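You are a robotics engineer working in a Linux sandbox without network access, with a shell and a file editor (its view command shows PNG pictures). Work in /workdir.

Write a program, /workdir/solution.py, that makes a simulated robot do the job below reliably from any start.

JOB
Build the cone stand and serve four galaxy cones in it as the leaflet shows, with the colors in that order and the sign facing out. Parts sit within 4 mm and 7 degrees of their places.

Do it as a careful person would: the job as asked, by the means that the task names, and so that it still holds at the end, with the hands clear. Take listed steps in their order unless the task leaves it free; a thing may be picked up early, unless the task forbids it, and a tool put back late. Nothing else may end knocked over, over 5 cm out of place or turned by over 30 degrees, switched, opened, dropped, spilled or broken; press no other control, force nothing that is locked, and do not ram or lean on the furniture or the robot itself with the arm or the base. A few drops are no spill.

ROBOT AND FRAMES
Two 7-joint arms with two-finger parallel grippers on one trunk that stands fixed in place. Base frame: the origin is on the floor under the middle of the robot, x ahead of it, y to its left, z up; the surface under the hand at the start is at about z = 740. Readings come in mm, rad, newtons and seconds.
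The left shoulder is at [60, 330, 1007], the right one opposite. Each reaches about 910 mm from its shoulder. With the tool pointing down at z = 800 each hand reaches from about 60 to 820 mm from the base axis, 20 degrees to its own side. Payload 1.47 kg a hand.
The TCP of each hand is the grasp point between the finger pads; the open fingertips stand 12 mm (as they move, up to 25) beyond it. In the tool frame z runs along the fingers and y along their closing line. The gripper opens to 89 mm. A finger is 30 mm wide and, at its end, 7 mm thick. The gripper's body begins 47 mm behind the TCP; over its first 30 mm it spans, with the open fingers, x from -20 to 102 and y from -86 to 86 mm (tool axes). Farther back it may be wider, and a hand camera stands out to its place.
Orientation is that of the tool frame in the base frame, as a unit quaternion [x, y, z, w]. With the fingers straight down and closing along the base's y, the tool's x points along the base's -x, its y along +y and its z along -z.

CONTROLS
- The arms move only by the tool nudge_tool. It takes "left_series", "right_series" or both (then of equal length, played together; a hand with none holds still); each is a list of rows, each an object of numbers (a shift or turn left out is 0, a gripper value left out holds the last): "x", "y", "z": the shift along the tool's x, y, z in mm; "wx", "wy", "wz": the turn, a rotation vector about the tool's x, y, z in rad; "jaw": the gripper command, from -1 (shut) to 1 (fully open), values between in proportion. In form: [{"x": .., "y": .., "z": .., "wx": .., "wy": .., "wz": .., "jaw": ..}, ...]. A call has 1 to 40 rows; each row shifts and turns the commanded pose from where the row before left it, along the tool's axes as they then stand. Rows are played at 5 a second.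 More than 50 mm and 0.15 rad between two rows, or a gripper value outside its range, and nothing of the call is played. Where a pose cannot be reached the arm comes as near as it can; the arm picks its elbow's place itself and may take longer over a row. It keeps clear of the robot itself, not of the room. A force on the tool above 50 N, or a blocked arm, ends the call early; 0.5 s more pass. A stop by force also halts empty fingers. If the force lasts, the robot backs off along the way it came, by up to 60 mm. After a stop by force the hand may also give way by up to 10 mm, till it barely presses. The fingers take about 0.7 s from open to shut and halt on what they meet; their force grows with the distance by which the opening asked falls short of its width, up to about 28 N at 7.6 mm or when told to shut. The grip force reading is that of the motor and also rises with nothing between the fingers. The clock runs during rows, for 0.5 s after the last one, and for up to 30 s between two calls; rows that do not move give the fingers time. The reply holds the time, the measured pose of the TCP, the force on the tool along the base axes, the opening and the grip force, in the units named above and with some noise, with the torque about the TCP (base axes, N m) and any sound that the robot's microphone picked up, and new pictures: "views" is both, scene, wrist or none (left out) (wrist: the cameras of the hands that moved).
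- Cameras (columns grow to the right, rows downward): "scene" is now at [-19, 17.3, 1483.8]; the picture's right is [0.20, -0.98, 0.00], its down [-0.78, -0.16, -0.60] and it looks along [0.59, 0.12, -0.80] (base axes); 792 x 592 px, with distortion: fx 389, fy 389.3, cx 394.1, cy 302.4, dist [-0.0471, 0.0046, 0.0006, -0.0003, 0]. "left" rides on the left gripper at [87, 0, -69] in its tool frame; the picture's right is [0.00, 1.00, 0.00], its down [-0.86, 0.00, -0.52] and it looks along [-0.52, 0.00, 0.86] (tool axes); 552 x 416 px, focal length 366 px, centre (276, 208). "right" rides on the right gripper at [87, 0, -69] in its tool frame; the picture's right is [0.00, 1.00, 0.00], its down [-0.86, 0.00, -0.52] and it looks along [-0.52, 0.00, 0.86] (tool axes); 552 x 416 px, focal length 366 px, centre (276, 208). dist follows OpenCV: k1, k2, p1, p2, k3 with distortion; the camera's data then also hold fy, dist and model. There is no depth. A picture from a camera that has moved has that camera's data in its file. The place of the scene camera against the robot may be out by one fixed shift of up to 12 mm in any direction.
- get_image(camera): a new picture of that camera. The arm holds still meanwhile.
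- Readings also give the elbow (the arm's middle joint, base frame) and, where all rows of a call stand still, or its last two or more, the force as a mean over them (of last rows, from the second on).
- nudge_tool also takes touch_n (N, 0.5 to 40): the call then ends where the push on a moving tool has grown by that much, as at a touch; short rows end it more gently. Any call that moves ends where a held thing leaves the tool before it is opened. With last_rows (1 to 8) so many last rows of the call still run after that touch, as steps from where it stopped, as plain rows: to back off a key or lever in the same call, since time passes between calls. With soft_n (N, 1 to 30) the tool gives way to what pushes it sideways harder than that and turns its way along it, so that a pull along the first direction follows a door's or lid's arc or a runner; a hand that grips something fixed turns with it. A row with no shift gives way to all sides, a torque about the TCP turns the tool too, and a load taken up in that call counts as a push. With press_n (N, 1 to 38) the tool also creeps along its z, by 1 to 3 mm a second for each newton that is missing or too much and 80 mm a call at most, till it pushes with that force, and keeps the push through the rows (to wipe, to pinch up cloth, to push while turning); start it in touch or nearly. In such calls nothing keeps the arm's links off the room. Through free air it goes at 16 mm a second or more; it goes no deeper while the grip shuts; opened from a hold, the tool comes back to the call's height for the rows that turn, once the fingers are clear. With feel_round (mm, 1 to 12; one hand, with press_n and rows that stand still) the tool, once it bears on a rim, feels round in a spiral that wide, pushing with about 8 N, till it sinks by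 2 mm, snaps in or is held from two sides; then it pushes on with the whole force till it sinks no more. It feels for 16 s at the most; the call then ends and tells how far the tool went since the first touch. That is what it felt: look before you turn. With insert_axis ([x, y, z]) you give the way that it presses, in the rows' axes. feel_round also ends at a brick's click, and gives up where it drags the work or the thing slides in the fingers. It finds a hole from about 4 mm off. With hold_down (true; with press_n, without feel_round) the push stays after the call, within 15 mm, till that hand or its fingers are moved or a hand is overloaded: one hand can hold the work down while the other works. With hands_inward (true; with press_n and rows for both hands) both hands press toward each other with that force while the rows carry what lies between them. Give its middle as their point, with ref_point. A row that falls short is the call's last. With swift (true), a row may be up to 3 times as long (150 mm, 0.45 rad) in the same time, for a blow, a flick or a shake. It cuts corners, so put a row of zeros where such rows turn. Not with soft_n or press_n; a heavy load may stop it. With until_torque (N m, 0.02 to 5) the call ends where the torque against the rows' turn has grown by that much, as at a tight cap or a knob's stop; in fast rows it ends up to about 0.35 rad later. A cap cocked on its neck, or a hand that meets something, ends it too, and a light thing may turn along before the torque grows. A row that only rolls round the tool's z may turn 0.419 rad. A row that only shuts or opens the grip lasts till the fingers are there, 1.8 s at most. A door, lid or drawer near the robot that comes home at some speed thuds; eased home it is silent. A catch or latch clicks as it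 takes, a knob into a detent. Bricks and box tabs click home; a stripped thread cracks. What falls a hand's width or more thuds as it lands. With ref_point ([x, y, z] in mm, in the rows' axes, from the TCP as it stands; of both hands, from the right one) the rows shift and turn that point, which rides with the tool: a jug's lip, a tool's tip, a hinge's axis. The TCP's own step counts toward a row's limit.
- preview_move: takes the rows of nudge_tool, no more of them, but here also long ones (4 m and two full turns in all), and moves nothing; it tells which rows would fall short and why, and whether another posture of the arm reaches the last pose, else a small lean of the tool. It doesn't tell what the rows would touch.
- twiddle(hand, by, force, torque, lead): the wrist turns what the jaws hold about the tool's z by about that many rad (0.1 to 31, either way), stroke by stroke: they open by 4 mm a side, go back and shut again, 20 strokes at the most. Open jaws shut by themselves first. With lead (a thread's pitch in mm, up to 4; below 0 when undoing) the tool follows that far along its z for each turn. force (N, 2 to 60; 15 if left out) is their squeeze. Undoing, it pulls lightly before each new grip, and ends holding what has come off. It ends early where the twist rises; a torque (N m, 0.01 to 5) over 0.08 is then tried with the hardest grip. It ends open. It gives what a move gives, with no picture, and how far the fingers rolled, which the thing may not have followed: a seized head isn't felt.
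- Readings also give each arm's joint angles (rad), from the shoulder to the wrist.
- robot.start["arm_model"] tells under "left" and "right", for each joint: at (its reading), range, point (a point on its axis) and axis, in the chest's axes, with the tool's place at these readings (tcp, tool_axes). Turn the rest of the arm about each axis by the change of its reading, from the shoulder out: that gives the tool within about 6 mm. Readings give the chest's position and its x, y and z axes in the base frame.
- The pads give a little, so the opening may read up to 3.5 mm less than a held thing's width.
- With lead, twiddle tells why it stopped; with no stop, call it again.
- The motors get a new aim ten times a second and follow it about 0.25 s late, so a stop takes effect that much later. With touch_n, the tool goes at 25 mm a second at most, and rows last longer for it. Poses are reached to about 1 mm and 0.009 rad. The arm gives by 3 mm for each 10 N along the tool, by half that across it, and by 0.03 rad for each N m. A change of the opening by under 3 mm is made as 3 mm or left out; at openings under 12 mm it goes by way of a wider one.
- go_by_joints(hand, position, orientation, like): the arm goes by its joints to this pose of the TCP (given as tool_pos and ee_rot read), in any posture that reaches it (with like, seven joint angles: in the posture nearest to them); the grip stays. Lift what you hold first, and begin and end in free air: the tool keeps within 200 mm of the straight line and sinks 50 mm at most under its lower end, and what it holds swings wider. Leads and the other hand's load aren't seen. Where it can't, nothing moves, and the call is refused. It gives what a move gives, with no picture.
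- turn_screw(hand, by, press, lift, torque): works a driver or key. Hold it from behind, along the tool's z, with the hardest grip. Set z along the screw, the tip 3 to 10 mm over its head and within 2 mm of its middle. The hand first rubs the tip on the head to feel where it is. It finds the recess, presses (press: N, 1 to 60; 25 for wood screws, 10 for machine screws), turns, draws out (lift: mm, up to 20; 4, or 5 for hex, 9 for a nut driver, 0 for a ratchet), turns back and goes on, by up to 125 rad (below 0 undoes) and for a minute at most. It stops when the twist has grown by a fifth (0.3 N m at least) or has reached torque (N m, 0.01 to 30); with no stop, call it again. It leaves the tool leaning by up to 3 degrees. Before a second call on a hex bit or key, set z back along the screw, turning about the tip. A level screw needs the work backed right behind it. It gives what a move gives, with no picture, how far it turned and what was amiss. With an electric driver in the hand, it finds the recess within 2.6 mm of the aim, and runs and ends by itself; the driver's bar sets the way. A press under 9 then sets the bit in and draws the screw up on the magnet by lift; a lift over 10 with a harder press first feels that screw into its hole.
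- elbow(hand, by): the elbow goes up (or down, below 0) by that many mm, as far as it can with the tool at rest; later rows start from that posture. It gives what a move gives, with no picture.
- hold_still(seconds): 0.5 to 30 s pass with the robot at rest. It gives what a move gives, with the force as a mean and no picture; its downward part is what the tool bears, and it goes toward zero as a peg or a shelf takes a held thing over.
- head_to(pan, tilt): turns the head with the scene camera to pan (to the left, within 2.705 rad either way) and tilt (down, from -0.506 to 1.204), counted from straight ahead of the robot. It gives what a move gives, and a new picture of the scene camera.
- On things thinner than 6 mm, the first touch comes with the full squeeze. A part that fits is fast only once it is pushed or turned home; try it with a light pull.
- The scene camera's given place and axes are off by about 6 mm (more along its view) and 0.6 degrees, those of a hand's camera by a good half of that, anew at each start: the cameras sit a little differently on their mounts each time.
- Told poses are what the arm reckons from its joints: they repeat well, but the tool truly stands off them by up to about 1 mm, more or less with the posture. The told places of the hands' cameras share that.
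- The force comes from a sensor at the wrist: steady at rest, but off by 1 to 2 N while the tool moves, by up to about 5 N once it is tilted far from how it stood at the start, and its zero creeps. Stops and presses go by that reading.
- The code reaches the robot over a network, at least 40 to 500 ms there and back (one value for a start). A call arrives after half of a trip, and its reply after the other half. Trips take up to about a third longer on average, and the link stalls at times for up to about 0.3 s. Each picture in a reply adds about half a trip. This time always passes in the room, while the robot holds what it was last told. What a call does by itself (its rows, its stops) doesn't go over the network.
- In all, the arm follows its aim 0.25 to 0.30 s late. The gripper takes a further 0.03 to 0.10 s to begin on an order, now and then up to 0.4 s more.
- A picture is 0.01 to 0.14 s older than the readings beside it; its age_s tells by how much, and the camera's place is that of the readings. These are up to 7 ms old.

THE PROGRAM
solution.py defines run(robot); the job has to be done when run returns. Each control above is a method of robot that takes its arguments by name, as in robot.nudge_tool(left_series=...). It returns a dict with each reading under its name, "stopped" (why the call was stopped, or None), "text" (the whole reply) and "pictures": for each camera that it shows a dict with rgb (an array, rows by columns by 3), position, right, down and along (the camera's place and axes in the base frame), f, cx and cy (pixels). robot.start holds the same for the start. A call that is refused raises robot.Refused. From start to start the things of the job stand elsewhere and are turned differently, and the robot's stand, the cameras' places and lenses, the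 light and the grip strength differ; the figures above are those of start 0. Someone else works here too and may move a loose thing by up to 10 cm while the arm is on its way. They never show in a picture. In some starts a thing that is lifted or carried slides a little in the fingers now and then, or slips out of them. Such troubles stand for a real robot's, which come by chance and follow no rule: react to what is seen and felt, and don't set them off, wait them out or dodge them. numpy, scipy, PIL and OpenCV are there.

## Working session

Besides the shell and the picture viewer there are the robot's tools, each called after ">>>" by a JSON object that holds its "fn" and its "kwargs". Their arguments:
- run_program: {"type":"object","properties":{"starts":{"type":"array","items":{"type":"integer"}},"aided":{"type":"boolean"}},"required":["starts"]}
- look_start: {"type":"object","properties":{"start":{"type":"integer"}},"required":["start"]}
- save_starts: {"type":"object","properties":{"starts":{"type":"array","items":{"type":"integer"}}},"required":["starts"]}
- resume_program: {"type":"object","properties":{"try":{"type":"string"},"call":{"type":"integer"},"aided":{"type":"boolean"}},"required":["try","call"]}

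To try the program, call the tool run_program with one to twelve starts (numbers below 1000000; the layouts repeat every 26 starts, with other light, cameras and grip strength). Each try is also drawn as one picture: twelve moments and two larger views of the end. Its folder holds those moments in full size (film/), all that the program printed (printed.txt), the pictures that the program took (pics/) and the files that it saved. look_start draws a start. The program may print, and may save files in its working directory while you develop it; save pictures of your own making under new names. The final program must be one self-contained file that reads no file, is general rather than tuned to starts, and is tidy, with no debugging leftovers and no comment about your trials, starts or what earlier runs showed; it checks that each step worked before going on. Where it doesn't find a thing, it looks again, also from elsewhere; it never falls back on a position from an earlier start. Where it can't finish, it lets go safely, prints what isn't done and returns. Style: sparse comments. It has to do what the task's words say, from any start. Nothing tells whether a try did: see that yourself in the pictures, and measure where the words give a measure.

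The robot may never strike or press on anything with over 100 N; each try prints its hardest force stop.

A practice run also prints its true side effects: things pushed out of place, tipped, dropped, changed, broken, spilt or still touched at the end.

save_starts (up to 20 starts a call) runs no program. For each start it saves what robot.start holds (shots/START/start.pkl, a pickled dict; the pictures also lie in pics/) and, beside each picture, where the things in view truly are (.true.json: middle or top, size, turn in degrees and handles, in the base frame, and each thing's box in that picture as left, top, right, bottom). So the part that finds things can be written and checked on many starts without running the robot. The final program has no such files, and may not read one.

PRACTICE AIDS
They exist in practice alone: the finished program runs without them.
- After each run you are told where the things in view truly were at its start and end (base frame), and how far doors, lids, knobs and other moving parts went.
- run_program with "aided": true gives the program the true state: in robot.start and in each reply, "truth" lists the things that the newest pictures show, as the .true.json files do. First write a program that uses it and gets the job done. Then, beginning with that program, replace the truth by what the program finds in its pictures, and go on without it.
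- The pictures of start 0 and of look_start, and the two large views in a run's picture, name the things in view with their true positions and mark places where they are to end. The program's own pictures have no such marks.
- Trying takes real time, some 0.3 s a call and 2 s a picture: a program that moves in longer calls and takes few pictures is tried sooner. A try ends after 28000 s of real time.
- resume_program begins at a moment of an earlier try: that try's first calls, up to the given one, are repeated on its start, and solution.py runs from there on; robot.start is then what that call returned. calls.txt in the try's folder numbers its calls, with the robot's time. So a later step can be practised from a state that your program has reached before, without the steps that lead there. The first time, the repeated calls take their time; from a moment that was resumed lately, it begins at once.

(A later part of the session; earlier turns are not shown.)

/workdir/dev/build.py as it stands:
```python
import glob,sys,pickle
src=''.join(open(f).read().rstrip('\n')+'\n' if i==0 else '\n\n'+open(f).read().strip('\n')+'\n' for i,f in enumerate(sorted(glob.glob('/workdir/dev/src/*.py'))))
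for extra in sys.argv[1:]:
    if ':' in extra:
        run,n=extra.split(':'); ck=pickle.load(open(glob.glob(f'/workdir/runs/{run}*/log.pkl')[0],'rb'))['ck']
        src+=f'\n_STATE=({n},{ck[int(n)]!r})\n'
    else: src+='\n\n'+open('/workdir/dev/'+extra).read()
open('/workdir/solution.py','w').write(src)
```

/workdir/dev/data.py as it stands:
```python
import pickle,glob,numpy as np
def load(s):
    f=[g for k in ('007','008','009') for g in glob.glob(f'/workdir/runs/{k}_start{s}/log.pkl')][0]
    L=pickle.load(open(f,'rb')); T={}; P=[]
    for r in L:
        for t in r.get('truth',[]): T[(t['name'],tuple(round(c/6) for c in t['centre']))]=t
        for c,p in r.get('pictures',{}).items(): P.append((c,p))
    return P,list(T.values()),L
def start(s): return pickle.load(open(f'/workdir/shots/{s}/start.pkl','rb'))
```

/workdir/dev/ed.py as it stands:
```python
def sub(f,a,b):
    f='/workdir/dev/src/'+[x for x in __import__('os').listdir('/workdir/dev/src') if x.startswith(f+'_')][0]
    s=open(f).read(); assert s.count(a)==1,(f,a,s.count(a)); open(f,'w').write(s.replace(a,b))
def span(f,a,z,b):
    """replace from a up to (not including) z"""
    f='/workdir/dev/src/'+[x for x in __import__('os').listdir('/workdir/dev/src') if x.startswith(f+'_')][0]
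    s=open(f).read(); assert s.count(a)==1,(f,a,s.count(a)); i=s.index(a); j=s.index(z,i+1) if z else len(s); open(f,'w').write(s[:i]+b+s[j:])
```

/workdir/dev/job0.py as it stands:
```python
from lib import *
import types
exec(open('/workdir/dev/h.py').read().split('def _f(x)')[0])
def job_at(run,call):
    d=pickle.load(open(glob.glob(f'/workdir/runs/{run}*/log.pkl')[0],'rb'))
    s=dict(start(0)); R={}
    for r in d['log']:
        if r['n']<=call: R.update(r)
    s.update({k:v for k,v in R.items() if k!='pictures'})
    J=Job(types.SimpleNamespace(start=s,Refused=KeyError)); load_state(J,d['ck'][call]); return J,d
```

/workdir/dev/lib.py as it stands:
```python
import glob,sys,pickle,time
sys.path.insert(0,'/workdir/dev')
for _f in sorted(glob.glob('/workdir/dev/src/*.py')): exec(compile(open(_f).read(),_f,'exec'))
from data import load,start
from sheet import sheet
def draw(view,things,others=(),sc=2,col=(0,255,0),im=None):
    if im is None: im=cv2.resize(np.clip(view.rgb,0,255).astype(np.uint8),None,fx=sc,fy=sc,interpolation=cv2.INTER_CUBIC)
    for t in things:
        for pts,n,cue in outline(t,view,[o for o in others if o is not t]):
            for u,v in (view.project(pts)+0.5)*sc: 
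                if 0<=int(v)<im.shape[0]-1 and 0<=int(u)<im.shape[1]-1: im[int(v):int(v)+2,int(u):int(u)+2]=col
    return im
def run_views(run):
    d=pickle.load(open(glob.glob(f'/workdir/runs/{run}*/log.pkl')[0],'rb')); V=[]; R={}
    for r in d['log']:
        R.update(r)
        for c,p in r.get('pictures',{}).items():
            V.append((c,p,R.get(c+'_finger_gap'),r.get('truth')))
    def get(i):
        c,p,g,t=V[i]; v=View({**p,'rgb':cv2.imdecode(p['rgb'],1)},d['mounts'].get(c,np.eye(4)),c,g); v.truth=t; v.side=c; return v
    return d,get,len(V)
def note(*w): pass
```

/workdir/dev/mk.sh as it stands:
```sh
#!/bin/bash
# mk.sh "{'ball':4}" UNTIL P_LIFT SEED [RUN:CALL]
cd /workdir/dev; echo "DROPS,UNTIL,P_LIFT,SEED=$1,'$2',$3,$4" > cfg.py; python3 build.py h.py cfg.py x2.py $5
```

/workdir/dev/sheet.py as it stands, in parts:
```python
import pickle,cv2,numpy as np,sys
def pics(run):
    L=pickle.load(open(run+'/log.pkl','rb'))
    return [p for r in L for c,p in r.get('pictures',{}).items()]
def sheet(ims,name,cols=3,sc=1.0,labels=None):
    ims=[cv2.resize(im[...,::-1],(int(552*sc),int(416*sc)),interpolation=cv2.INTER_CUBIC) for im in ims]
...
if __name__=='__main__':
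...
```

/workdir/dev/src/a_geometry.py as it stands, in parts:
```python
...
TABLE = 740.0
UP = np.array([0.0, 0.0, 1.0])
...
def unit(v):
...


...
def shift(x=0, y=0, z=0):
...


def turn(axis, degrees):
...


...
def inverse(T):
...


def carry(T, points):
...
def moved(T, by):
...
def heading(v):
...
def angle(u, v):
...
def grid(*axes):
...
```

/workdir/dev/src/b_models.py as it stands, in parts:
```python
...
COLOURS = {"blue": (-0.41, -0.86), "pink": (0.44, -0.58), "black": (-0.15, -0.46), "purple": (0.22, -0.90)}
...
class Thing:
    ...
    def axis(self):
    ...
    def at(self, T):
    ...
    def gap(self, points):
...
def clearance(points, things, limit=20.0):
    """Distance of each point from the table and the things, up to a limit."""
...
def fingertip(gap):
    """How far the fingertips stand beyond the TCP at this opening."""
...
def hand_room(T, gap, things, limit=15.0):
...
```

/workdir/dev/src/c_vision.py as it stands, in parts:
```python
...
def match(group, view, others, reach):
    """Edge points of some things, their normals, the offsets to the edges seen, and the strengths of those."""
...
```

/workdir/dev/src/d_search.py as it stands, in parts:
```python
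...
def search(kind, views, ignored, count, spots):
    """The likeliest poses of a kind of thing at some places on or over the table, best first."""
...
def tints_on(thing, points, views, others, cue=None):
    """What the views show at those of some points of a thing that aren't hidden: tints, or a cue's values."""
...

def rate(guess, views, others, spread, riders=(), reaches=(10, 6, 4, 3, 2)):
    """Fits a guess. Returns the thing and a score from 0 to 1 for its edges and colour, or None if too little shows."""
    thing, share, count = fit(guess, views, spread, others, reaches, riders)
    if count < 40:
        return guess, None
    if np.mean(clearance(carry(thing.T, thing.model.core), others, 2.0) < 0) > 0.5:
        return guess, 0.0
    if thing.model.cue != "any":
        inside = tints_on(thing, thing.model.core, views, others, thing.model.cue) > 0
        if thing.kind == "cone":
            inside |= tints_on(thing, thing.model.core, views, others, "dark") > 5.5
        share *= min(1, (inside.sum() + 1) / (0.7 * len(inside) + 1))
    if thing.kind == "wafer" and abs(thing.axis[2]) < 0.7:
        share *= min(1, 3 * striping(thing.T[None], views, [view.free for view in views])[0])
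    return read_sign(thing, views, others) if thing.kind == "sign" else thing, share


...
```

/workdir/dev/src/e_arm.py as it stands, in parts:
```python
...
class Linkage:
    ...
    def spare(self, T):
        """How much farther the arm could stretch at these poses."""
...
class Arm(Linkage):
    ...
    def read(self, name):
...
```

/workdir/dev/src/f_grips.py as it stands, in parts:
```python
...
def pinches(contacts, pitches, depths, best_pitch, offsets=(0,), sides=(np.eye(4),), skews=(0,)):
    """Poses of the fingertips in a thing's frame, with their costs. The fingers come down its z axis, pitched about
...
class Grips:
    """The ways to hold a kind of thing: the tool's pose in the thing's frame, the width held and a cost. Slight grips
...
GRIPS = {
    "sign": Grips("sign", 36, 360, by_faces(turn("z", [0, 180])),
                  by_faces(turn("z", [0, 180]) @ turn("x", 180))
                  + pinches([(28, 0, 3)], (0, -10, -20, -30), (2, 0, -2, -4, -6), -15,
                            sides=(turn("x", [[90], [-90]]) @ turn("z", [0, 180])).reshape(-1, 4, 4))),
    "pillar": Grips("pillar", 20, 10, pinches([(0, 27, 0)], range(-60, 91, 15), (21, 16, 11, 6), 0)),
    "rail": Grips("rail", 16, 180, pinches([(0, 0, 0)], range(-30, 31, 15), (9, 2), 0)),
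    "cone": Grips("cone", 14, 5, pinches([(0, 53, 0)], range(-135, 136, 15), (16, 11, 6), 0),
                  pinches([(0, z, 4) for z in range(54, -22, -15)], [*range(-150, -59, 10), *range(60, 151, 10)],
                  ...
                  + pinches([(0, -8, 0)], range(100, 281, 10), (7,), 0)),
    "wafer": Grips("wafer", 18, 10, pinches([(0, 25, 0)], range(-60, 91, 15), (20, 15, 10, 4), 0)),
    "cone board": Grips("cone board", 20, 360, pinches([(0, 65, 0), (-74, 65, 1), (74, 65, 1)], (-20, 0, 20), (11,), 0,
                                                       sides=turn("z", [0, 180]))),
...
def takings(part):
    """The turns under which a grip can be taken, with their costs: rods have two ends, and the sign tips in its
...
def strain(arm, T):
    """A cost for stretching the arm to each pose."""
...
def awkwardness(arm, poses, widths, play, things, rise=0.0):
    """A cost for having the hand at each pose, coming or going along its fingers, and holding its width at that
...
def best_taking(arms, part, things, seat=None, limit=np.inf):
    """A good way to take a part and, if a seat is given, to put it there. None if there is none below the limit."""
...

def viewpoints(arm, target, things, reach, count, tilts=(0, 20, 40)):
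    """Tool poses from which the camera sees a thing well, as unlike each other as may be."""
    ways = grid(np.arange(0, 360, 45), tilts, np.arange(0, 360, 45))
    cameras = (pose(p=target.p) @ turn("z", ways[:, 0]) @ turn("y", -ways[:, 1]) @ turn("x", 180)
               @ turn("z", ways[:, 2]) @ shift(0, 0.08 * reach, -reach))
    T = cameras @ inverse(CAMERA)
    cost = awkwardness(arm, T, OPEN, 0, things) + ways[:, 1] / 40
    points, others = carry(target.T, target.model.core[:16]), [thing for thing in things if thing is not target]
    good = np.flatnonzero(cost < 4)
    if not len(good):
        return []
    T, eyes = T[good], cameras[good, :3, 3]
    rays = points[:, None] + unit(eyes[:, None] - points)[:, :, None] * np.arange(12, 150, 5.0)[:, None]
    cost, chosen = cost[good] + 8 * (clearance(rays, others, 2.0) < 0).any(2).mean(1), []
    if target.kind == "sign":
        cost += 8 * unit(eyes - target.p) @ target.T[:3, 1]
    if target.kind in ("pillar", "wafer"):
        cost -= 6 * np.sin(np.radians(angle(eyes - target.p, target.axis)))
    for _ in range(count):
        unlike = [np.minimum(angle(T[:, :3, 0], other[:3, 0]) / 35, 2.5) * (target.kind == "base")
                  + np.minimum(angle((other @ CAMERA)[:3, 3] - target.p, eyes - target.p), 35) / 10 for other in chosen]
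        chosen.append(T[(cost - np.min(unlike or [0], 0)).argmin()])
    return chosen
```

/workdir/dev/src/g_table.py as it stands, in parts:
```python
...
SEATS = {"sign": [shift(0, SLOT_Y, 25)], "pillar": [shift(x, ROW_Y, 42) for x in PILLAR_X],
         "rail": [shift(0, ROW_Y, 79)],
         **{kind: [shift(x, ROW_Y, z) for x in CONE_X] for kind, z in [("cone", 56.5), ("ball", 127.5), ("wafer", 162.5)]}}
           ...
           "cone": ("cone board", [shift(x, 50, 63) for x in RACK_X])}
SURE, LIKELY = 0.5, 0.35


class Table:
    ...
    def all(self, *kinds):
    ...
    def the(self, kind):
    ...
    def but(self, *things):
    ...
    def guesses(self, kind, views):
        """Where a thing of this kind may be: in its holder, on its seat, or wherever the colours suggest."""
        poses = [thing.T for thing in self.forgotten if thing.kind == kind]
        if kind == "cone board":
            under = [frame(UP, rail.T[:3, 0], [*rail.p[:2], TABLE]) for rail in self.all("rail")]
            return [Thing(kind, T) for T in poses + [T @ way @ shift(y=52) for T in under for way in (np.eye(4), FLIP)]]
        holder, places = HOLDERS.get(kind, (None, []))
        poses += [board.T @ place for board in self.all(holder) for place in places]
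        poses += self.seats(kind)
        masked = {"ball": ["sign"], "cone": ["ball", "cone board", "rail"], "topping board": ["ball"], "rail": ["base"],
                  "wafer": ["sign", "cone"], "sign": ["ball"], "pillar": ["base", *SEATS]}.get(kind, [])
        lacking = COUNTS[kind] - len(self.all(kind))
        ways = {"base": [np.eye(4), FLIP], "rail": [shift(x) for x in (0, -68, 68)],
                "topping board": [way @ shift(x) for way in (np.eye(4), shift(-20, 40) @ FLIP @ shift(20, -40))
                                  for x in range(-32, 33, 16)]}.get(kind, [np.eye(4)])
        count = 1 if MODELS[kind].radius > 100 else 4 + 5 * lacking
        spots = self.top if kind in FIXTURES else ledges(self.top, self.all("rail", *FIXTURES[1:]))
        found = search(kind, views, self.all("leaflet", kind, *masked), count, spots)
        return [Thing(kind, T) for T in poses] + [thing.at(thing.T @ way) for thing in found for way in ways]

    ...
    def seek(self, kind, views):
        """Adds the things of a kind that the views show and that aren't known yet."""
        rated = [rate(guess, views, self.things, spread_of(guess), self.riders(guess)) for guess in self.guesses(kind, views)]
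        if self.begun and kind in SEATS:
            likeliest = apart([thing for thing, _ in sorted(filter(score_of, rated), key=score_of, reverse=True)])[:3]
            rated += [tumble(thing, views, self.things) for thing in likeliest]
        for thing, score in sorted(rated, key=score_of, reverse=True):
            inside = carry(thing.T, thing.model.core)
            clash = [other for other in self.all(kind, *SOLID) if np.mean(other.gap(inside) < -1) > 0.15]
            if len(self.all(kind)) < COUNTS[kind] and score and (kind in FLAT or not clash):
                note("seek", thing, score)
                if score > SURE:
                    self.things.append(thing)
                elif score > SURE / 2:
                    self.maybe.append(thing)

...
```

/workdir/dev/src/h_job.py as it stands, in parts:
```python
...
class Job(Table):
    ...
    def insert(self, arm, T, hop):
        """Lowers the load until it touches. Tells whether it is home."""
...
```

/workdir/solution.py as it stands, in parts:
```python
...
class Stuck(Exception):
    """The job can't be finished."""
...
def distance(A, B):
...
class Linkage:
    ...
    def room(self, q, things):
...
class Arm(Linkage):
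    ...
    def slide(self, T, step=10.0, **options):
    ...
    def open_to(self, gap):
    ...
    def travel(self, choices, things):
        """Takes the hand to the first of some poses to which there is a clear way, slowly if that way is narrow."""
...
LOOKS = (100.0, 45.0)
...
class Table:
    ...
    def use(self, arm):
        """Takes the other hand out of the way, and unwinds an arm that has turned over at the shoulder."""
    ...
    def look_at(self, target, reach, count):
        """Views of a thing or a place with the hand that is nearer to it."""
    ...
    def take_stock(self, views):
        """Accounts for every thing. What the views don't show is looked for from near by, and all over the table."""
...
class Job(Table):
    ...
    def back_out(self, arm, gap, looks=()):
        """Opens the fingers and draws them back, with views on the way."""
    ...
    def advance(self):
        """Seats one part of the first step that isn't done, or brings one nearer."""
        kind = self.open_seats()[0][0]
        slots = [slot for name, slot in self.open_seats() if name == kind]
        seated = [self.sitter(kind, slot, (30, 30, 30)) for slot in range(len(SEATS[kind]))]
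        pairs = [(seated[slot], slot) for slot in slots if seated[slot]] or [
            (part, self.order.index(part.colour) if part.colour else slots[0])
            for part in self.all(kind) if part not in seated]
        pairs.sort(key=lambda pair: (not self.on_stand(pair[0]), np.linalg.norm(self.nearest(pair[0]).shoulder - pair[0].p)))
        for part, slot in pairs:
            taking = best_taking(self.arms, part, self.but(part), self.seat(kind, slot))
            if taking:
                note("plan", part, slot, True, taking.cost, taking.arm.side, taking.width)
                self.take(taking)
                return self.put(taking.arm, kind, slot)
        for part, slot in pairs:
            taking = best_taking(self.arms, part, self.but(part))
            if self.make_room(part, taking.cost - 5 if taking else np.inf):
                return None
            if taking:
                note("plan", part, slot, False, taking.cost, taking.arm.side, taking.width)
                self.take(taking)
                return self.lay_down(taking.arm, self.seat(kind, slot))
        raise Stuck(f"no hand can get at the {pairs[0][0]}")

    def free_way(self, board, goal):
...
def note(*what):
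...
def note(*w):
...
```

View /tmp/a.png

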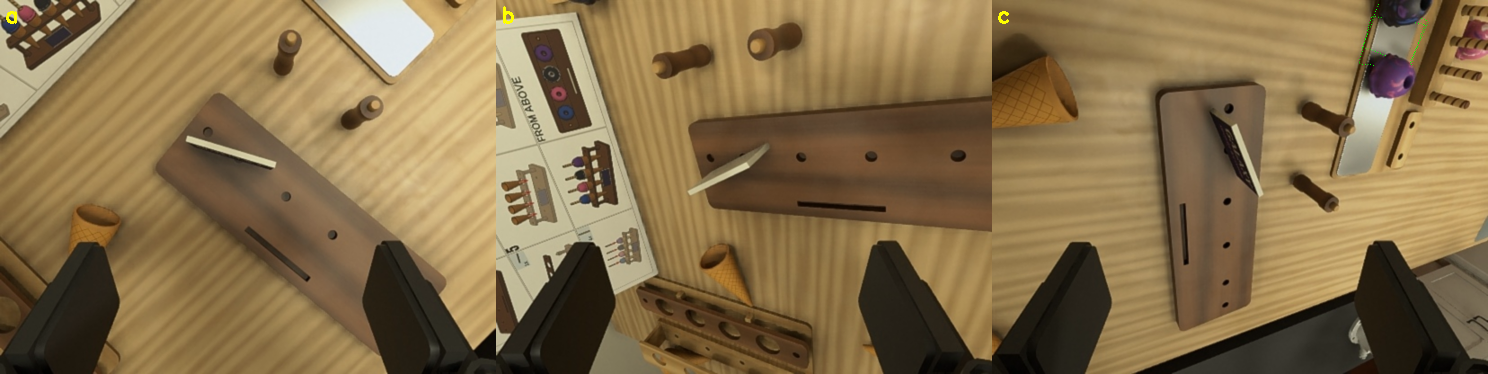

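```bash
cd /workdir/dev; export OMP_NUM_THREADS=1 OPENBLAS_NUM_THREADS=1; cat > /tmp/e.py <<'E'
import sys; sys.path.insert(0,'/workdir/dev')
from ed import *
span('g','''        masked = {"ball"''','''        lacking =''','')
sub('g','''SURE, LIKELY = 0.5, 0.35
''','''LOOK_ALIKES = {"ball": ["sign"], "cone": ["ball", "cone board", "rail"], "topping board": ["ball"], "rail": ["base"],
               "wafer": ["sign", "cone"], "sign": ["ball", "topping board"], "pillar": ["base", *SEATS]}
SURE, LIKELY = 0.5, 0.35
''')
sub('g','''        found = search(kind, views, self.all("leaflet", kind, *masked), count, spots)
''','''        found = [thing for masked in [LOOK_ALIKES.get(kind, []), []][:1 + self.begun]
                 for thing in search(kind, views, self.all("leaflet", kind, *masked), count, spots)]
''')
sub('g','''                if score > SURE:
                    self.things.append(thing)''','''                if score > SURE and len(tints_on(thing, thing.model.core, views, self.things)) > 1.2 * len(inside):
                    self.things.append(thing)''')
E
python3 /tmp/e.py; python3 t_lost.py 036 035; cat t_search.py | head -20; cat t_survey.py | head -30
```

```text
036_start31 105 p26 sign 9s true [([560.0, 118.0, 784.0], 0)] FOUND [560.0, 118.0, 784.0] t0 | [560, 118, 784]0.97
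036_start35 107 p25 sign 11s true [([792.0, -225.0, 777.0], 13)] FOUND [794.0, -225.0, 778.0] t14 | [794, -225, 778]0.95
036_start35 188 p41 pillar 19s true [([734.0, 55.0, 751.0], 90)] FOUND [736.0, 55.0, 751.0] t90 | [736, 55, 751]0.80
036_start37 107 p26 sign 13s true [([674.0, 100.0, 784.0], 0)] FOUND [673.0, 100.0, 784.0] t1 | [673, 100, 784]0.99
036_start40 102 p25 sign 21s true [([800.0, -215.0, 772.0], 11)] FOUND [802.0, -215.0, 772.0] t8 | [802, -215, 772]0.96
036_start40 138 p33 sign 12s true [([662.0, 45.0, 761.0], 90)] FOUND [663.0, 46.0, 762.0] t93 | [663, 46, 762]0.91
035_start41 452 p89 ball 2s true [([542.0, -223.0, 771.0], 0)] FOUND [543.0, -223.0, 772.0] t2 | [543, -223, 772]0.87
035_start41 487 p95 ball 2s true [([633.0, -68.0, 763.0], 116)] FOUND [636.0, -69.0, 767.0] t18 | [636, -69, 767]0.53
from lib import *
CAL=pickle.load(open('cal.pkl','rb'))
def views(s,idx=(0,1,2,3,4,8,9,10)):
    P,T,L=load(s)
    return [View(p,CAL.get((s,c),(np.eye(4),))[0],c,None if c=='scene' else OPEN) for i,(c,p) in enumerate(P) if i in idx],T
def err(t,T,name):
    e=[t.p-x['centre'] for x in T if name in x['name']]; e=min(e,key=np.linalg.norm); return np.linalg.norm(e).round(0)
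if __name__=='__main__':
  for s in [int(a) for a in sys.argv[1:]] or range(26):
    V,T=views(s); t0=time.time()
    (lf,sc),=search('leaflet',V,[],1,((650,950),(-200,400)))
    lf,sh,n=fit(lf,V[:5],(15,15,.1,.1,.1,4),reaches=(14,10,6,4,3,2))
    print(s,'leaflet',lf.p.round(),heading(lf.T[:3,0]).round(1),round(sc,2),round(sh,2),round(time.time()-t0,1))
    for k,ig,n,name in [('base',[lf],1,'base'),('rail',None,1,'rail'),('topping board',[lf],1,'sign')]:
        t0=time.time()
        r=search(k,V[1:],ig or [lf,base],n)
        if k=='base': base=r[0][0]
        if k=='rail': rail=r[0][0]
        print('   ',k,[(float(err(t,T,name)),round(float(sc),2)) for t,sc in r],round(time.time()-t0,1),end='')
    print()
from t_search import *
import multiprocessing as mp
def survey(V):
    hv=V[1:]; flip=turn('z',180); info=[]
    lf,sh,n=settle(search('leaflet',V,[],1,((650,950),(-200,400))),hv,[]); info.append(sh)
    b=search('base',hv,[lf],1)[0]; base,sh,n=settle([b,b.at(b.T@flip)],hv,[lf]); info.append(sh)
    r=search('rail',hv,[lf,base],1)[0]; rail,sh,n=settle([r.at(r.T@shift(x)) for x in (0,-68,68)],hv,[lf]); info.append(sh)
    fl=frame(UP,rail.T[:3,0],[*rail.p[:2],TABLE])
    cb,sh,n=settle([Thing('cone board',fl@f@shift(y=52)) for f in (np.eye(4),flip)],hv,[lf],2); info.append(sh)
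    t=search('topping board',hv,[lf],1)[0]; tb,sh,n=settle([t,t.at(t.T@shift(-20,40)@flip@shift(20,-40))],hv,[lf]); info.append(sh)
    sign,sh,n=settle([Thing('sign',tb.T@shift(146,-15,32)@turn('z',-90))],hv,[lf,tb],1); info.append(sh)
    W=[]
    for x in WAFER_X:
        w,sh,n=settle([Thing('wafer',tb.T@shift(x,-48,43.5))],hv,[lf,tb],1); W.append(w); info.append(sh)
    fixed=[lf,base,rail,cb,tb,sign]+W
    balls=find('ball',4,hv,[lf,sign],fixed)
    for i,nm in name_colours([colour_of(b,hv) for b in balls],list(COLOURS)).items(): balls[i].colour=nm
    cones=find('cone',4,hv,[lf]+balls,fixed,[Thing('cone',cb.T@shift(x,50,63)) for x in RACK_X])
    pillars=find('pillar',2,hv,[lf,base,rail,sign]+W+balls+cones,fixed+balls)
    return fixed+balls+cones+pillars,info
def one(s):
    V,T=views(s); t0=time.time(); th,info=survey(V)
    out=f'{s} {np.round(info,2)} {time.time()-t0:.0f}s\n   '
    for t in th:
        nm={'cone':'waffle','ball':f'{t.colour} ice'}.get(t.kind,t.kind)
        c=[x for x in T if nm in x['name']]
        if not c: continue
        x=min(c,key=lambda x:np.linalg.norm(t.p-x['centre'])); e=np.linalg.norm(t.p-x['centre'])
        out+=f" {t.kind[:2]}:{e:.0f},{angle(t.T[:3,2],UP)-x['tilt']:.0f}"+(f"({t.score:.1f})" if hasattr(t,'score') else '')
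    return out,[(t.kind,t.T,t.colour) for t in th]
```

```bash
cd /workdir/dev; export OMP_NUM_THREADS=1 OPENBLAS_NUM_THREADS=1; cat t_feas.py | head -40; cat > t_tmp.py <<'E'
from job0 import *
J,d=job_at('036_start35',241)
p=J.all('pillar')[0]; print(J.the('leaflet').p, heading(J.the('leaflet').T[:3,0]))
for t in J.but(p): 
    g=t.gap(carry(p.T,p.model.shell)).min()
    if g<80: print(t,t.p.round(),g.round())
for arm in J.arms:
    G=GRIPS['pillar']; spins,_=takings(p); poses=(p.T@spins@G.T[:,None]).reshape(-1,4,4); w=np.repeat(G.width,len(spins))
    s=strain(arm,poses)<np.inf; r=hand_room(poses[s],w[s]+6,J.but(p),10); c=awkwardness(arm,poses[s],w[s],6,J.but(p))
    print(arm.side,len(poses),s.sum(),(r>0.7).sum(),(c<np.inf).sum())
    for T in poses[s][r>0.7][:6]: print(T[:3,3].round(),T[:3,2].round(2),T[:3,0].round(2), arm.spare(T).round(), arm.spare(moved(T,UP*20)).round())
E
python3 t_tmp.py
```

```text
from lib import *
import multiprocessing as mp
WW=pickle.load(open('true_worlds.pkl','rb'))
SE={"sign":[(0,SLOT_Y,25)],"pillar":[(x,ROW_Y,42) for x in PILLAR_X],"rail":[(0,ROW_Y,79)],**{k:[(x,ROW_Y,z) for x in CONE_X] for k,z in (('cone',56.5),('ball',127.5),('wafer',159.5))}}
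def one(s):
    W=[Thing(*w) for w in WW[s]]; S=start(s); K=[Linkage(S,h) for h in HANDS]; out=f'{s}:'; t0=time.time()
    for k,h in zip(K,'LR'): k.side=h
    base=[w for w in W if w.kind=='base'][0]
    for kind in SE:
        todo=[w for w in W if w.kind==kind][:len(SE[kind])]; slots=list(range(len(SE[kind]))); out+=f' {kind}'
        while todo:
            best=None
            for p in todo:
                sl=list(COLOURS).index(p.colour) if kind=='ball' else slots[0]; seat=base.T@shift(*SE[kind][sl])
                b=best_taking(K,p,[w for w in W if w is not p],seat,best[0].cost if best else np.inf)
                if b: best=b,seat,sl
            if best: b,seat,sl=best; p=b.part; out+=f' {b.arm.side}{b.cost:.0f}'
            else:
                R=[(best_taking(K,p,[w for w in W if w is not p]),p) for p in todo]; b,p=min(R,key=lambda r:r[0].cost if r[0] else 99)
                sl=list(COLOURS).index(p.colour) if kind=='ball' else slots[0]; seat=base.T@shift(*SE[kind][sl])
                out+=f' ({b.arm.side}{b.cost:.0f})' if b else f' XX{p.p[:2].round().astype(int)}'
            p.T=seat; todo.remove(p); slots.remove(sl)
    return out+f' {time.time()-t0:.0f}s'
if __name__=='__main__':
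    print({k:(len(g.T),g.firm.sum()) for k,g in GRIPS.items()})
    for o in mp.Pool(2).imap(one,[int(a) for a in sys.argv[1:]] or range(26)): print(o,flush=True)
[771.76423769 106.73981021 739.99986723] 0.14775441848845697
leaflet [772. 107. 740.] 10.0
black ball [697.  61. 762.] -0.0
left 3168 540 0 0
right 3168 795 0 0
```

```bash
cd /workdir/dev; export OMP_NUM_THREADS=1 OPENBLAS_NUM_THREADS=1; cat > t_mc.py <<'E'
"""random resting places of dropped parts: can a hand get at them?"""
from lib import *
import multiprocessing as mp,types
WW=pickle.load(open('true_worlds.pkl','rb'))
def scene(s,kind,seed):
    rng=np.random.default_rng([s,seed,len(kind)]); J=Job(types.SimpleNamespace(start=start(s),Refused=KeyError)); J.things=[Thing(*w) for w in WW[s]]; J.order=list(COLOURS); J.begun=True
    J.top=grid(np.arange(230,980,5),np.arange(-480,int(J.the('rail').p[1]+190)//5*5,5),[0])
    base=J.the('base'); n=rng.integers(len(SEATS[kind]))
    for k in SEATS:
        for i,p in enumerate(J.all(k)[:len(SEATS[k])]):
            sl=J.order.index(p.colour) if p.colour else i; seat=base.T@SEATS[k][sl]
            if k==kind and i>=min(n,len(J.all(k))-1): break
            p.T=seat
        if k==kind: break
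    src=p.p.copy(); oth=J.but(p)
    for _ in range(300):
        xy=src[:2]+(seat[:2,3]-src[:2])*rng.uniform()+rng.normal(size=2)*30
        R={'sign':[turn('x',90),turn('x',-90),np.eye(4)],'pillar':[turn('y',90)],'rail':[np.eye(4)],'cone':[turn('y',78.3)],'ball':[np.eye(4),turn('y',42),turn('y',116),turn('y',149)],'wafer':[turn('y',90)]}[kind]
        T=turn('z',rng.uniform(0,360))@R[rng.integers(len(R))]; low=carry(T,p.model.skin)[:,2].min()
        for h in (0,6,9,18):
            U=moved(T,[*xy,TABLE+h-low])
            if clearance(carry(U,p.model.skin)+0.6*UP,oth).min()>0: break
        else: continue
        if h and clearance(np.array([[*xy,TABLE+h-1]]),oth).min()>0: continue
        if kind in('pillar','cone','ball','wafer') and h==0 and rng.uniform()<0.5:
            d=U[:3,1]*rng.choice([-1,1])
            for k in range(50):
                if clearance(carry(moved(U,2*d),p.model.skin)+0.6*UP,oth).min()<=0: break
                U=moved(U,2*d)
        p.T=U; return J,p,seat
    return None
def one(a):
    r=scene(*a)
    if not r: return a,'none',''
    J,p,seat=r; b=best_taking(J.arms,p,J.but(p))
    near=sorted((t.gap(carry(p.T,p.model.shell)+3*UP).min(),str(t)) for t in J.but(p))
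    return a,('ok' if b else 'FAIL'),f'{p.p.round().astype(int).tolist()} t{angle(p.axis,UP):.0f} '+' '.join(f'{n}:{g:.0f}' for g,n in near if g<25)
if __name__=='__main__':
    kinds=sys.argv[2:] or list(SEATS); A=[(s,k,i) for k in kinds for s in range(26) for i in range(int(sys.argv[1]))]; C=collections.Counter(); F=[]
    for a,r,t in mp.Pool(2).imap(one,A):
        C[a[1],r]+=1
        if r=='FAIL': print(a,t,flush=True); F.append(a)
    print(dict(C)); pickle.dump(F,open('mc_fail.pkl','wb'))
E
time python3 t_mc.py 2
```

```text
(2, 'sign', 0) [675, 32, 743] t90 blue ball:4 base:16
(6, 'sign', 1) [876, -203, 761] t90 topping board:3
(7, 'sign', 1) [794, -221, 761] t90 topping board:3
(15, 'sign', 0) [804, -226, 761] t90 topping board:3 black ball:6
(19, 'sign', 0) [763, -224, 761] t90 topping board:3 wafer:21
(20, 'sign', 1) [702, -129, 752] t90 topping board:3
(2, 'pillar', 0) [704, 160, 769] t90 base:3
(7, 'pillar', 0) [580, -173, 760] t90 topping board:3 purple ball:6
(12, 'pillar', 0) [580, 43, 751] t90 pink ball:1
(0, 'rail', 0) [517, 240, 744] t0 cone:4 cone:21
(2, 'rail', 1) [499, 288, 744] t0 base:4 cone:11
(4, 'rail', 1) [569, 183, 762] t0 base:3 pillar:7 sign:21
(5, 'rail', 0) [538, 161, 762] t0 base:3 pillar:9 sign:17
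(5, 'rail', 1) [483, 123, 762] t0 base:3 sign:7 pillar:16 pillar:18
(6, 'rail', 1) [456, 179, 762] t0 base:3 sign:13 pillar:15
(9, 'rail', 1) [605, 227, 762] t0 base:3 cone board:6 sign:10
(15, 'rail', 0) [602, 204, 762] t0 base:3 sign:8 cone board:15
(16, 'rail', 0) [482, 321, 762] t0 base:3 pillar:4 cone board:10 cone:14
(17, 'rail', 0) [583, 292, 762] t0 base:3 pillar:19
(19, 'rail', 1) [498, 238, 762] t0 sign:3 base:3 pillar:13 pillar:22 blue ball:24
(21, 'rail', 1) [656, 179, 762] t0 base:3 leaflet:5 sign:10
(23, 'rail', 0) [641, 271, 762] t0 base:3 pillar:4 cone board:5 sign:23
(23, 'rail', 1) [630, 304, 762] t0 base:3 cone board:6 pillar:7 sign:8
(24, 'rail', 1) [638, 210, 762] t0 base:3 pillar:13 sign:21 leaflet:24
(25, 'rail', 1) [611, 279, 762] t0 base:3 pillar:7 pillar:9 sign:11
(1, 'cone', 0) [493, 108, 773] t78 base:3 rail:12 sign:16
(1, 'cone', 1) [989, 561, 755] t78 
(3, 'cone', 0) [436, 176, 773] t78 cone:2 base:3 sign:7 rail:12
(6, 'cone', 1) [914, 462, 755] t78 cone board:19
(7, 'cone', 0) [393, 92, 773] t78 base:3 sign:11 rail:12 pillar:22
(8, 'cone', 0) [618, 134, 773] t78 base:3 pillar:4 cone:4 rail:12
(14, 'cone', 0) [683, 126, 773] t78 base:3 cone:8 rail:12 cone:16
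(16, 'cone', 1) [420, 295, 773] t78 base:3 rail:13
(17, 'cone', 0) [610, 143, 773] t78 base:3 rail:12 pillar:13
(22, 'cone', 0) [717, 41, 773] t78 base:3 pillar:22
(22, 'cone', 1) [711, 96, 773] t78 base:3 rail:12 sign:16
(25, 'cone', 0) [601, 263, 773] t78 sign:1 base:3 cone:8 rail:14
(2, 'ball', 1) [572, 52, 764] t116 blue ball:2
(7, 'ball', 0) [577, 73, 780] t0 base:3 cone:5 pillar:6 rail:17
(11, 'ball', 0) [723, 123, 780] t0 base:3 cone:8 rail:17 cone:23 leaflet:24
(15, 'ball', 1) [1040, -129, 767] t42 
(23, 'ball', 1) [630, 239, 782] t149 cone:3 base:3 cone:10 sign:11 rail:13
(0, 'wafer', 1) [597, 58, 764] t90 cone:2 base:3 pillar:11 cone:20
(2, 'wafer', 0) [671, -165, 752] t90 topping board:2
(3, 'wafer', 1) [525, 100, 764] t90 base:3 cone:14
(4, 'wafer', 0) [579, 109, 764] t90 base:3 pillar:6 cone:21
(5, 'wafer', 0) [537, 42, 746] t90 base:0
(7, 'wafer', 1) [366, 73, 764] t90 base:3 sign:12 cone:20
(9, 'wafer', 1) [582, 135, 746] t90 base:5
(10, 'wafer', 0) [492, -29, 746] t90 base:10
(11, 'wafer', 0) [657, 44, 764] t90 base:3 pillar:19
(11, 'wafer', 1) [695, -90, 754] t90 topping board:3
(12, 'wafer', 1) [661, -226, 754] t90 topping board:3
(14, 'wafer', 0) [651, 120, 764] t90 cone:3 base:3 sign:22
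(14, 'wafer', 1) [609, -20, 764] t90 base:3 pillar:22
(15, 'wafer', 1) [643, 59, 764] t90 base:3 cone:4 cone:12
(16, 'wafer', 0) [442, 147, 764] t90 base:3 sign:14 cone:15
(17, 'wafer', 1) [609, 215, 764] t90 base:3 cone:14 sign:20
(21, 'wafer', 0) [643, -59, 746] t90 base:17
(21, 'wafer', 1) [713, -154, 754] t90 topping board:3
(22, 'wafer', 1) [673, 76, 764] t90 base:3 cone:11 cone:16 sign:24
(23, 'wafer', 0) [689, 204, 764] t90 base:3 cone:20
(24, 'wafer', 0) [660, -168, 752] t90 topping board:2 wafer:24
(25, 'wafer', 0) [659, 45, 746] t90 topping board:0
(25, 'wafer', 1) [744, -46, 754] t90 topping board:3
{('sign', 'ok'): 46, ('sign', 'FAIL'): 6, ('pillar', 'ok'): 49, ('pillar', 'FAIL'): 3, ('rail', 'FAIL'): 16, ('rail', 'ok'): 36, ('cone', 'ok'): 40, ('cone', 'FAIL'): 12, ('ball', 'ok'): 47, ('ball', 'FAIL'): 5, ('wafer', 'ok'): 29, ('wafer', 'FAIL'): 23}
real	2m8.366s
user	4m8.125s
sys	0m2.904s
```

```bash
cd /workdir/dev; export OMP_NUM_THREADS=1 OPENBLAS_NUM_THREADS=1; cat > t_slip.py <<'E'
import pickle,glob,re,sys,numpy as np
for run in sys.argv[1:]:
  for f in sorted(glob.glob(f'/workdir/runs/{run}*/notes.txt')):
    L=open(f).read().splitlines()
    if any('DROP' in l for l in L): continue
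    d=None
    for i,l in enumerate(L):
        m=re.match(r'\[(\d+) p(\d+) .*trouble the (.*) is no longer in the (\w+)',l)
        if not m: continue
        d=d or pickle.load(open(f.replace('notes.txt','log.pkl'),'rb')); n=int(m[1]); side=m[4]
        g=[int(re.match(r'\[(\d+)',x)[1]) for x in L[:i] if ' gripped ' in x][-1]
        R={r['n']:r for r in d['log']}; r=R[n]; k=r['call'][1].get(side+'_series',[])
        after=[x for x in L[i:] if ' seek ' in x and m[3].split()[-1] in x][:1]
        print(f.split('/')[-2],m[3],'from',np.round(R[g][side+'_tool_pos']),'at',np.round(r[side+'_tool_pos']),f"{r['clock']-R[g]['clock']:.0f}s",r['call'][0],len(k),r['stopped'],[a.split('seek')[1] for a in after])
E
python3 t_slip.py 01 02 03
```

```text
023_start1 sign from [ 792. -120.  802.] at [552.  29. 840.] 11s nudge_tool 21 stopped in row 21 (right hand): the held thing left the tool; the commanded pose is now the measured one [' sign@[544, 30, 780]^[0.11, 0.0, 0.99] 1.00']
025_start0 sign from [ 793. -219.  800.] at [524. -10. 828.] 22s nudge_tool 3 None [' sign@[522, -9, 774] 0.78']
025_start0 cone from [357. 496. 778.] at [345. 492. 873.] 8s nudge_tool 7 None [' cone@[414, 506, 754]^[-0.88, -0.44, 0.2] 0.88']
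025_start0 wafer from [ 616. -248.  823.] at [526. -90. 973.] 9s nudge_tool 13 stopped in row 7 (right hand): the held thing left the tool; the commanded pose is now the measured one [' wafer@[488, -134, 749]^[-0.94, 0.33, 0.01] 0.83']
026_start29 cone from [873. 488. 781.] at [ 745.   34. 1010.] 15s nudge_tool 40 stopped in row 31 (left hand): the held thing left the tool; the commanded pose is now the measured one [' cone@[751, 97, 755]^[-0.03, -0.97, 0.22] 0.90']
030_start29 black ball from [702.  56. 767.] at [646.  74. 948.] 9s nudge_tool 15 stopped in row 6 (left hand): the held thing left the tool; the commanded pose is now the measured one [' ball@[748, 106, 768]^[-0.03, -0.19, 0.98] 0.64']
035_start41 blue ball from [ 540. -225.  778.] at [ 540. -226.  830.] 6s nudge_tool 10 stopped in row 8 (left hand): the held thing left the tool; the commanded pose is now the measured one [' ball@[542, -224, 772] 0.97']
035_start41 blue ball from [ 544. -229.  776.] at [ 591.  -84. 1001.] 13s nudge_tool 21 stopped in row 9 (left hand): the held thing left the tool; the commanded pose is now the measured one [' ball@[639, -68, 763]^[0.36, 0.18, 0.91] 0.65']
```

```bash
cd /workdir/dev; export OMP_NUM_THREADS=1 OPENBLAS_NUM_THREADS=1; cat > /tmp/e.py <<'E'
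import sys; sys.path.insert(0,'/workdir/dev')
from ed import *
span('f','''    "pillar": Grips(''','''    "cone": Grips(''','''    "pillar": Grips("pillar", 20, 10, pinches([(0, 27, 0)], range(-60, 91, 15), (21, 16, 11, 6), 0),
                    pinches([(0, 27, 3), (0, 0, 3)], range(30, 151, 15), (7, 3, -1, -5), 90, (0, -9, 9))),
    "rail": Grips("rail", 16, 180, pinches([(0, 0, 0)], range(-30, 31, 15), (9, 2), 0),
                  pinches([(x, 0, abs(x) / 30) for x in range(-136, 137, 34)], range(-45, 46, 15), (9, 2, -2, -6), 0,
                          skews=(0, -8, 8))),
''')
sub('f','''    "wafer": Grips("wafer", 18, 10, pinches([(0, 25, 0)], range(-60, 91, 15), (20, 15, 10, 4), 0)),
''','''    "wafer": Grips("wafer", 18, 5, pinches([(0, 25, 0)], range(-60, 91, 15), (20, 15, 10, 3.5), 0),
                   pinches([(0, z, 3) for z in (40, 30, 15, 0)], range(30, 151, 15), (3.5, 0, -4, -9, -14), 90)),
''')
sub('f','''def viewpoints(''','''def shoves(arm, part, things):
    """Ways to push a part along with shut fingers, as (cost, the tool's pose at the start, the shift)."""
    points = carry(part.T, part.model.skin)
    low, high = points[:, 2].min(), points[:, 2].max()
    points = points[::1 + len(points) // 300]
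    least = np.minimum(clearance(points, things), 3) - 2
    leans = np.vstack([[0, 0], grid(range(0, 360, 45), (25, 45, 60))])
    slants = (turn("z", leans[:, :1]) @ turn("y", leans[:, 1:]) @ turn("z", -leans[:, :1])
              @ turn("z", range(0, 360, 90)) @ turn("x", 180)).reshape(-1, 4, 4)
    tips = moved(slants, np.abs(slants[:, 2, :2]) @ [[0, 0, 15.5], [0, 0, 7]]) @ shift(z=-fingertip(0))
    for azimuth in range(0, 360, 15):
        middle = shift(*part.p[:2]) @ turn("z", azimuth)
        way, local = middle[:3, 0], carry(inverse(middle), points)
        if not (clearance(points + np.arange(5, 31, 5)[:, None, None] * way, things) > least).all():
            continue
        starts = [(middle @ shift(local[np.abs(local[:, 1] - aside) < 16, 0].min() - 21, aside, z) @ tips,
                   np.full(len(tips), abs(aside) / 6 + (z - low) / 5))
                  for aside in (0, *np.percentile(local[:, 1], [20, 80])) for z in {low + 2.5, (low + high) / 2}]
        poses, cost = map(np.concatenate, zip(*starts))
        cost += 4 + 4 * poses[:, 2, 2] + awkwardness(arm, poses, 0, 0, [*things, part])
        for length in range(10, 171, 10):
            poses, cost = poses[cost < np.inf], cost[cost < np.inf]
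            if not len(poses) or not (clearance(points + max(length - 10, 0) * way, things) > least).all():
                break
            there = cost + awkwardness(arm, moved(poses, length * way), 0, 0, things)
            cost[there == np.inf] = np.inf
            if length % 40 == 10 and length > 10 and there.min() < np.inf:
                yield there.min() + length / 20, poses[there.argmin()], length * way


def viewpoints(''')
sub('d','''def rate(guess''','''def settled(thing, others):
    """A lying thing moved up or down a little, so that it rests on what is under it."""
    points, lifts = carry(thing.T, thing.model.skin), np.arange(-4, 4.1, 0.25)
    lowest = points[points[:, 2] < points[:, 2].min() + 1]
    clear = clearance(lowest + lifts[:, None, None] * UP, others, 2.0).min(1) > 0
    return thing.at(moved(thing.T, UP * lifts[clear.argmax()])) if clear[-1] and not clear[0] else thing


def rate(guess''')
sub('d','''    if thing.model.cue != "any":
        inside''','''    if abs(thing.axis[2]) < 0.7:
        thing = settled(thing, others)
    if thing.model.cue != "any":
        inside''')
E
python3 /tmp/e.py; cat >> t_mc.py <<'E'
E
python3 - <<'E'
s=open('/workdir/dev/t_mc.py').read()
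s=s.replace("""    return a,('ok' if b else 'FAIL'),""","""    how='ok' if b else 'FAIL'; t0=time.time(); S=[]
    if not b:
        S=sorted(((c,T,d) for arm in J.arms for c,T,d in shoves(arm,p,J.but(p))),key=lambda x:x[0]); t1=time.time()
        for c,T,d in S[:25]:
            if best_taking(J.arms,p.at(moved(p.T,d-12*unit(d))),J.but(p),limit=40): how='shove'; break
    return a,how,f'n{len(S)} {time.time()-t0:.0f}s '+""")
open('/workdir/dev/t_mc.py','w').write(s)
E
python3 -c "
from lib import *
print({k:(len(g.T),int(g.firm.sum())) for k,g in GRIPS.items()})"; time python3 t_mc.py 2
```

```text
{'sign': (372, 154), 'pillar': (259, 44), 'rail': (613, 10), 'cone': (4342, 55), 'ball': (105, 32), 'wafer': (172, 44), 'cone board': (18, 18)}
(6, 'sign', 1) n0 0s [876, -203, 761] t90 topping board:3
(7, 'sign', 1) n2 1s [794, -221, 761] t90 topping board:3
(15, 'sign', 0) n1 1s [804, -226, 761] t90 topping board:3 black ball:6
(19, 'sign', 0) n0 0s [763, -224, 761] t90 topping board:3 wafer:21
(1, 'cone', 1) n0 0s [989, 561, 755] t78 
(3, 'cone', 0) n1 10s [436, 176, 773] t78 cone:2 base:3 sign:7 rail:12
(6, 'cone', 1) n1 2s [914, 462, 755] t78 cone board:19
(14, 'cone', 0) n0 3s [683, 126, 773] t78 base:3 cone:8 rail:12 cone:16
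(17, 'cone', 0) n2 22s [610, 143, 773] t78 base:3 rail:12 pillar:13
(22, 'cone', 1) n19 138s [711, 96, 773] t78 base:3 rail:12 sign:16
(11, 'ball', 0) n0 3s [723, 123, 780] t0 base:3 cone:8 rail:17 cone:23 leaflet:24
(15, 'ball', 1) n0 0s [1040, -129, 767] t42 
(0, 'wafer', 1) n0 5s [597, 58, 764] t90 cone:2 base:3 pillar:11 cone:20
(14, 'wafer', 0) n0 3s [651, 120, 764] t90 cone:3 base:3 sign:22
(15, 'wafer', 1) n0 6s [643, 59, 764] t90 base:3 cone:4 cone:12
(16, 'wafer', 0) n2 20s [442, 147, 764] t90 base:3 sign:14 cone:15
(17, 'wafer', 1) n0 3s [609, 215, 764] t90 base:3 cone:14 sign:20
(22, 'wafer', 1) n6 26s [673, 76, 764] t90 base:3 cone:11 cone:16 sign:24
(23, 'wafer', 0) n0 5s [689, 204, 764] t90 base:3 cone:20
{('sign', 'ok'): 46, ('sign', 'shove'): 2, ('sign', 'FAIL'): 4, ('pillar', 'ok'): 52, ('rail', 'ok'): 52, ('cone', 'ok'): 40, ('cone', 'shove'): 6, ('cone', 'FAIL'): 6, ('ball', 'ok'): 47, ('ball', 'shove'): 3, ('ball', 'FAIL'): 2, ('wafer', 'ok'): 43, ('wafer', 'FAIL'): 7, ('wafer', 'shove'): 2}
real	8m21.735s
user	16m10.911s
sys	0m8.849s
```

```bash
cd /workdir/dev; export OMP_NUM_THREADS=1 OPENBLAS_NUM_THREADS=1; cat > /tmp/e.py <<'E'
import sys; sys.path.insert(0,'/workdir/dev')
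from ed import *
sub('f','(25, 45, 60))','(25, 45, 60, 75))')
sub('f','''"""Ways to push a part along with shut fingers, as (cost, the tool's pose at the start, the shift)."""''','''"""Ways to push a part along with shut fingers."""''')
sub('f','''                yield there.min() + length / 20, poses[there.argmin()], length * way
''','''                yield Shove(there.min() + length / 20, arm, poses[there.argmin()], way, length - 12)


def best_shove(arms, part, things):
    """A shove after which the part can be taken or, failing that, any that there is."""
    options = sorted((shove for arm in arms for shove in shoves(arm, part, things)), key=lambda shove: shove.cost)
    helpful = (shove for shove in options[:30:2]
               if best_taking(arms, part.at(moved(part.T, shove.way * shove.length)), things, limit=30))
    return next(itertools.chain(helpful, options), None)
''')
sub('f','''def shoves(arm''','''Shove = collections.namedtuple("Shove", "cost arm start way length")


def shoves(arm''')
sub('h','''        raise Stuck(f"no hand can get at the {pairs[0][0]}")
''','''        return self.dislodge(pairs[0][0])

    def dislodge(self, part):
        """Looks closely at a part that no hand can take, and pushes it to where there is more room."""
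        before = part.T
        self.take_stock(self.look_at(part, 240, 3))
        if part not in self.things or distance(before, part.T) > 3:
            return
        shove = best_shove(self.arms, part, self.but(part))
        if not shove:
            raise Stuck(f"no hand can get at the {part}")
        note("shove", part, shove.cost, shove.way, shove.length)
        arm = self.arm = self.use(shove.arm)
        arm.open_to(0)
        arm.travel(shove.start @ shift(z=-LOOKS[0]), self.things)
        if not arm.slide(shove.start, 5, touch_n=4):
            arm.slide(moved(shove.start, shove.way * (shove.length + 12)), 4, touch_n=4)
            part.T = moved(part.T, shove.way * max(distance(arm.T, shove.start) - 12, 0))
            arm.slide(moved(arm.T, -4 * shove.way), 4)
        self.back_out(arm, 0, LOOKS[:1])
        self.take_stock(self.look_at(part, 300, 3))
''')
E
python3 /tmp/e.py; sed -i 's/S=sorted(((c,T,d).*$/S=best_shove(J.arms,p,J.but(p)); how="shove" if S else how; S=[S]/; /for c,T,d in S\[:25\]/,+1d' t_mc.py; ./mk.sh "{'sign':1,'pillar':2,'rail':1}" cone 0.25 1; wc -l ../solution.py
```

```text
2086 ../solution.py
```

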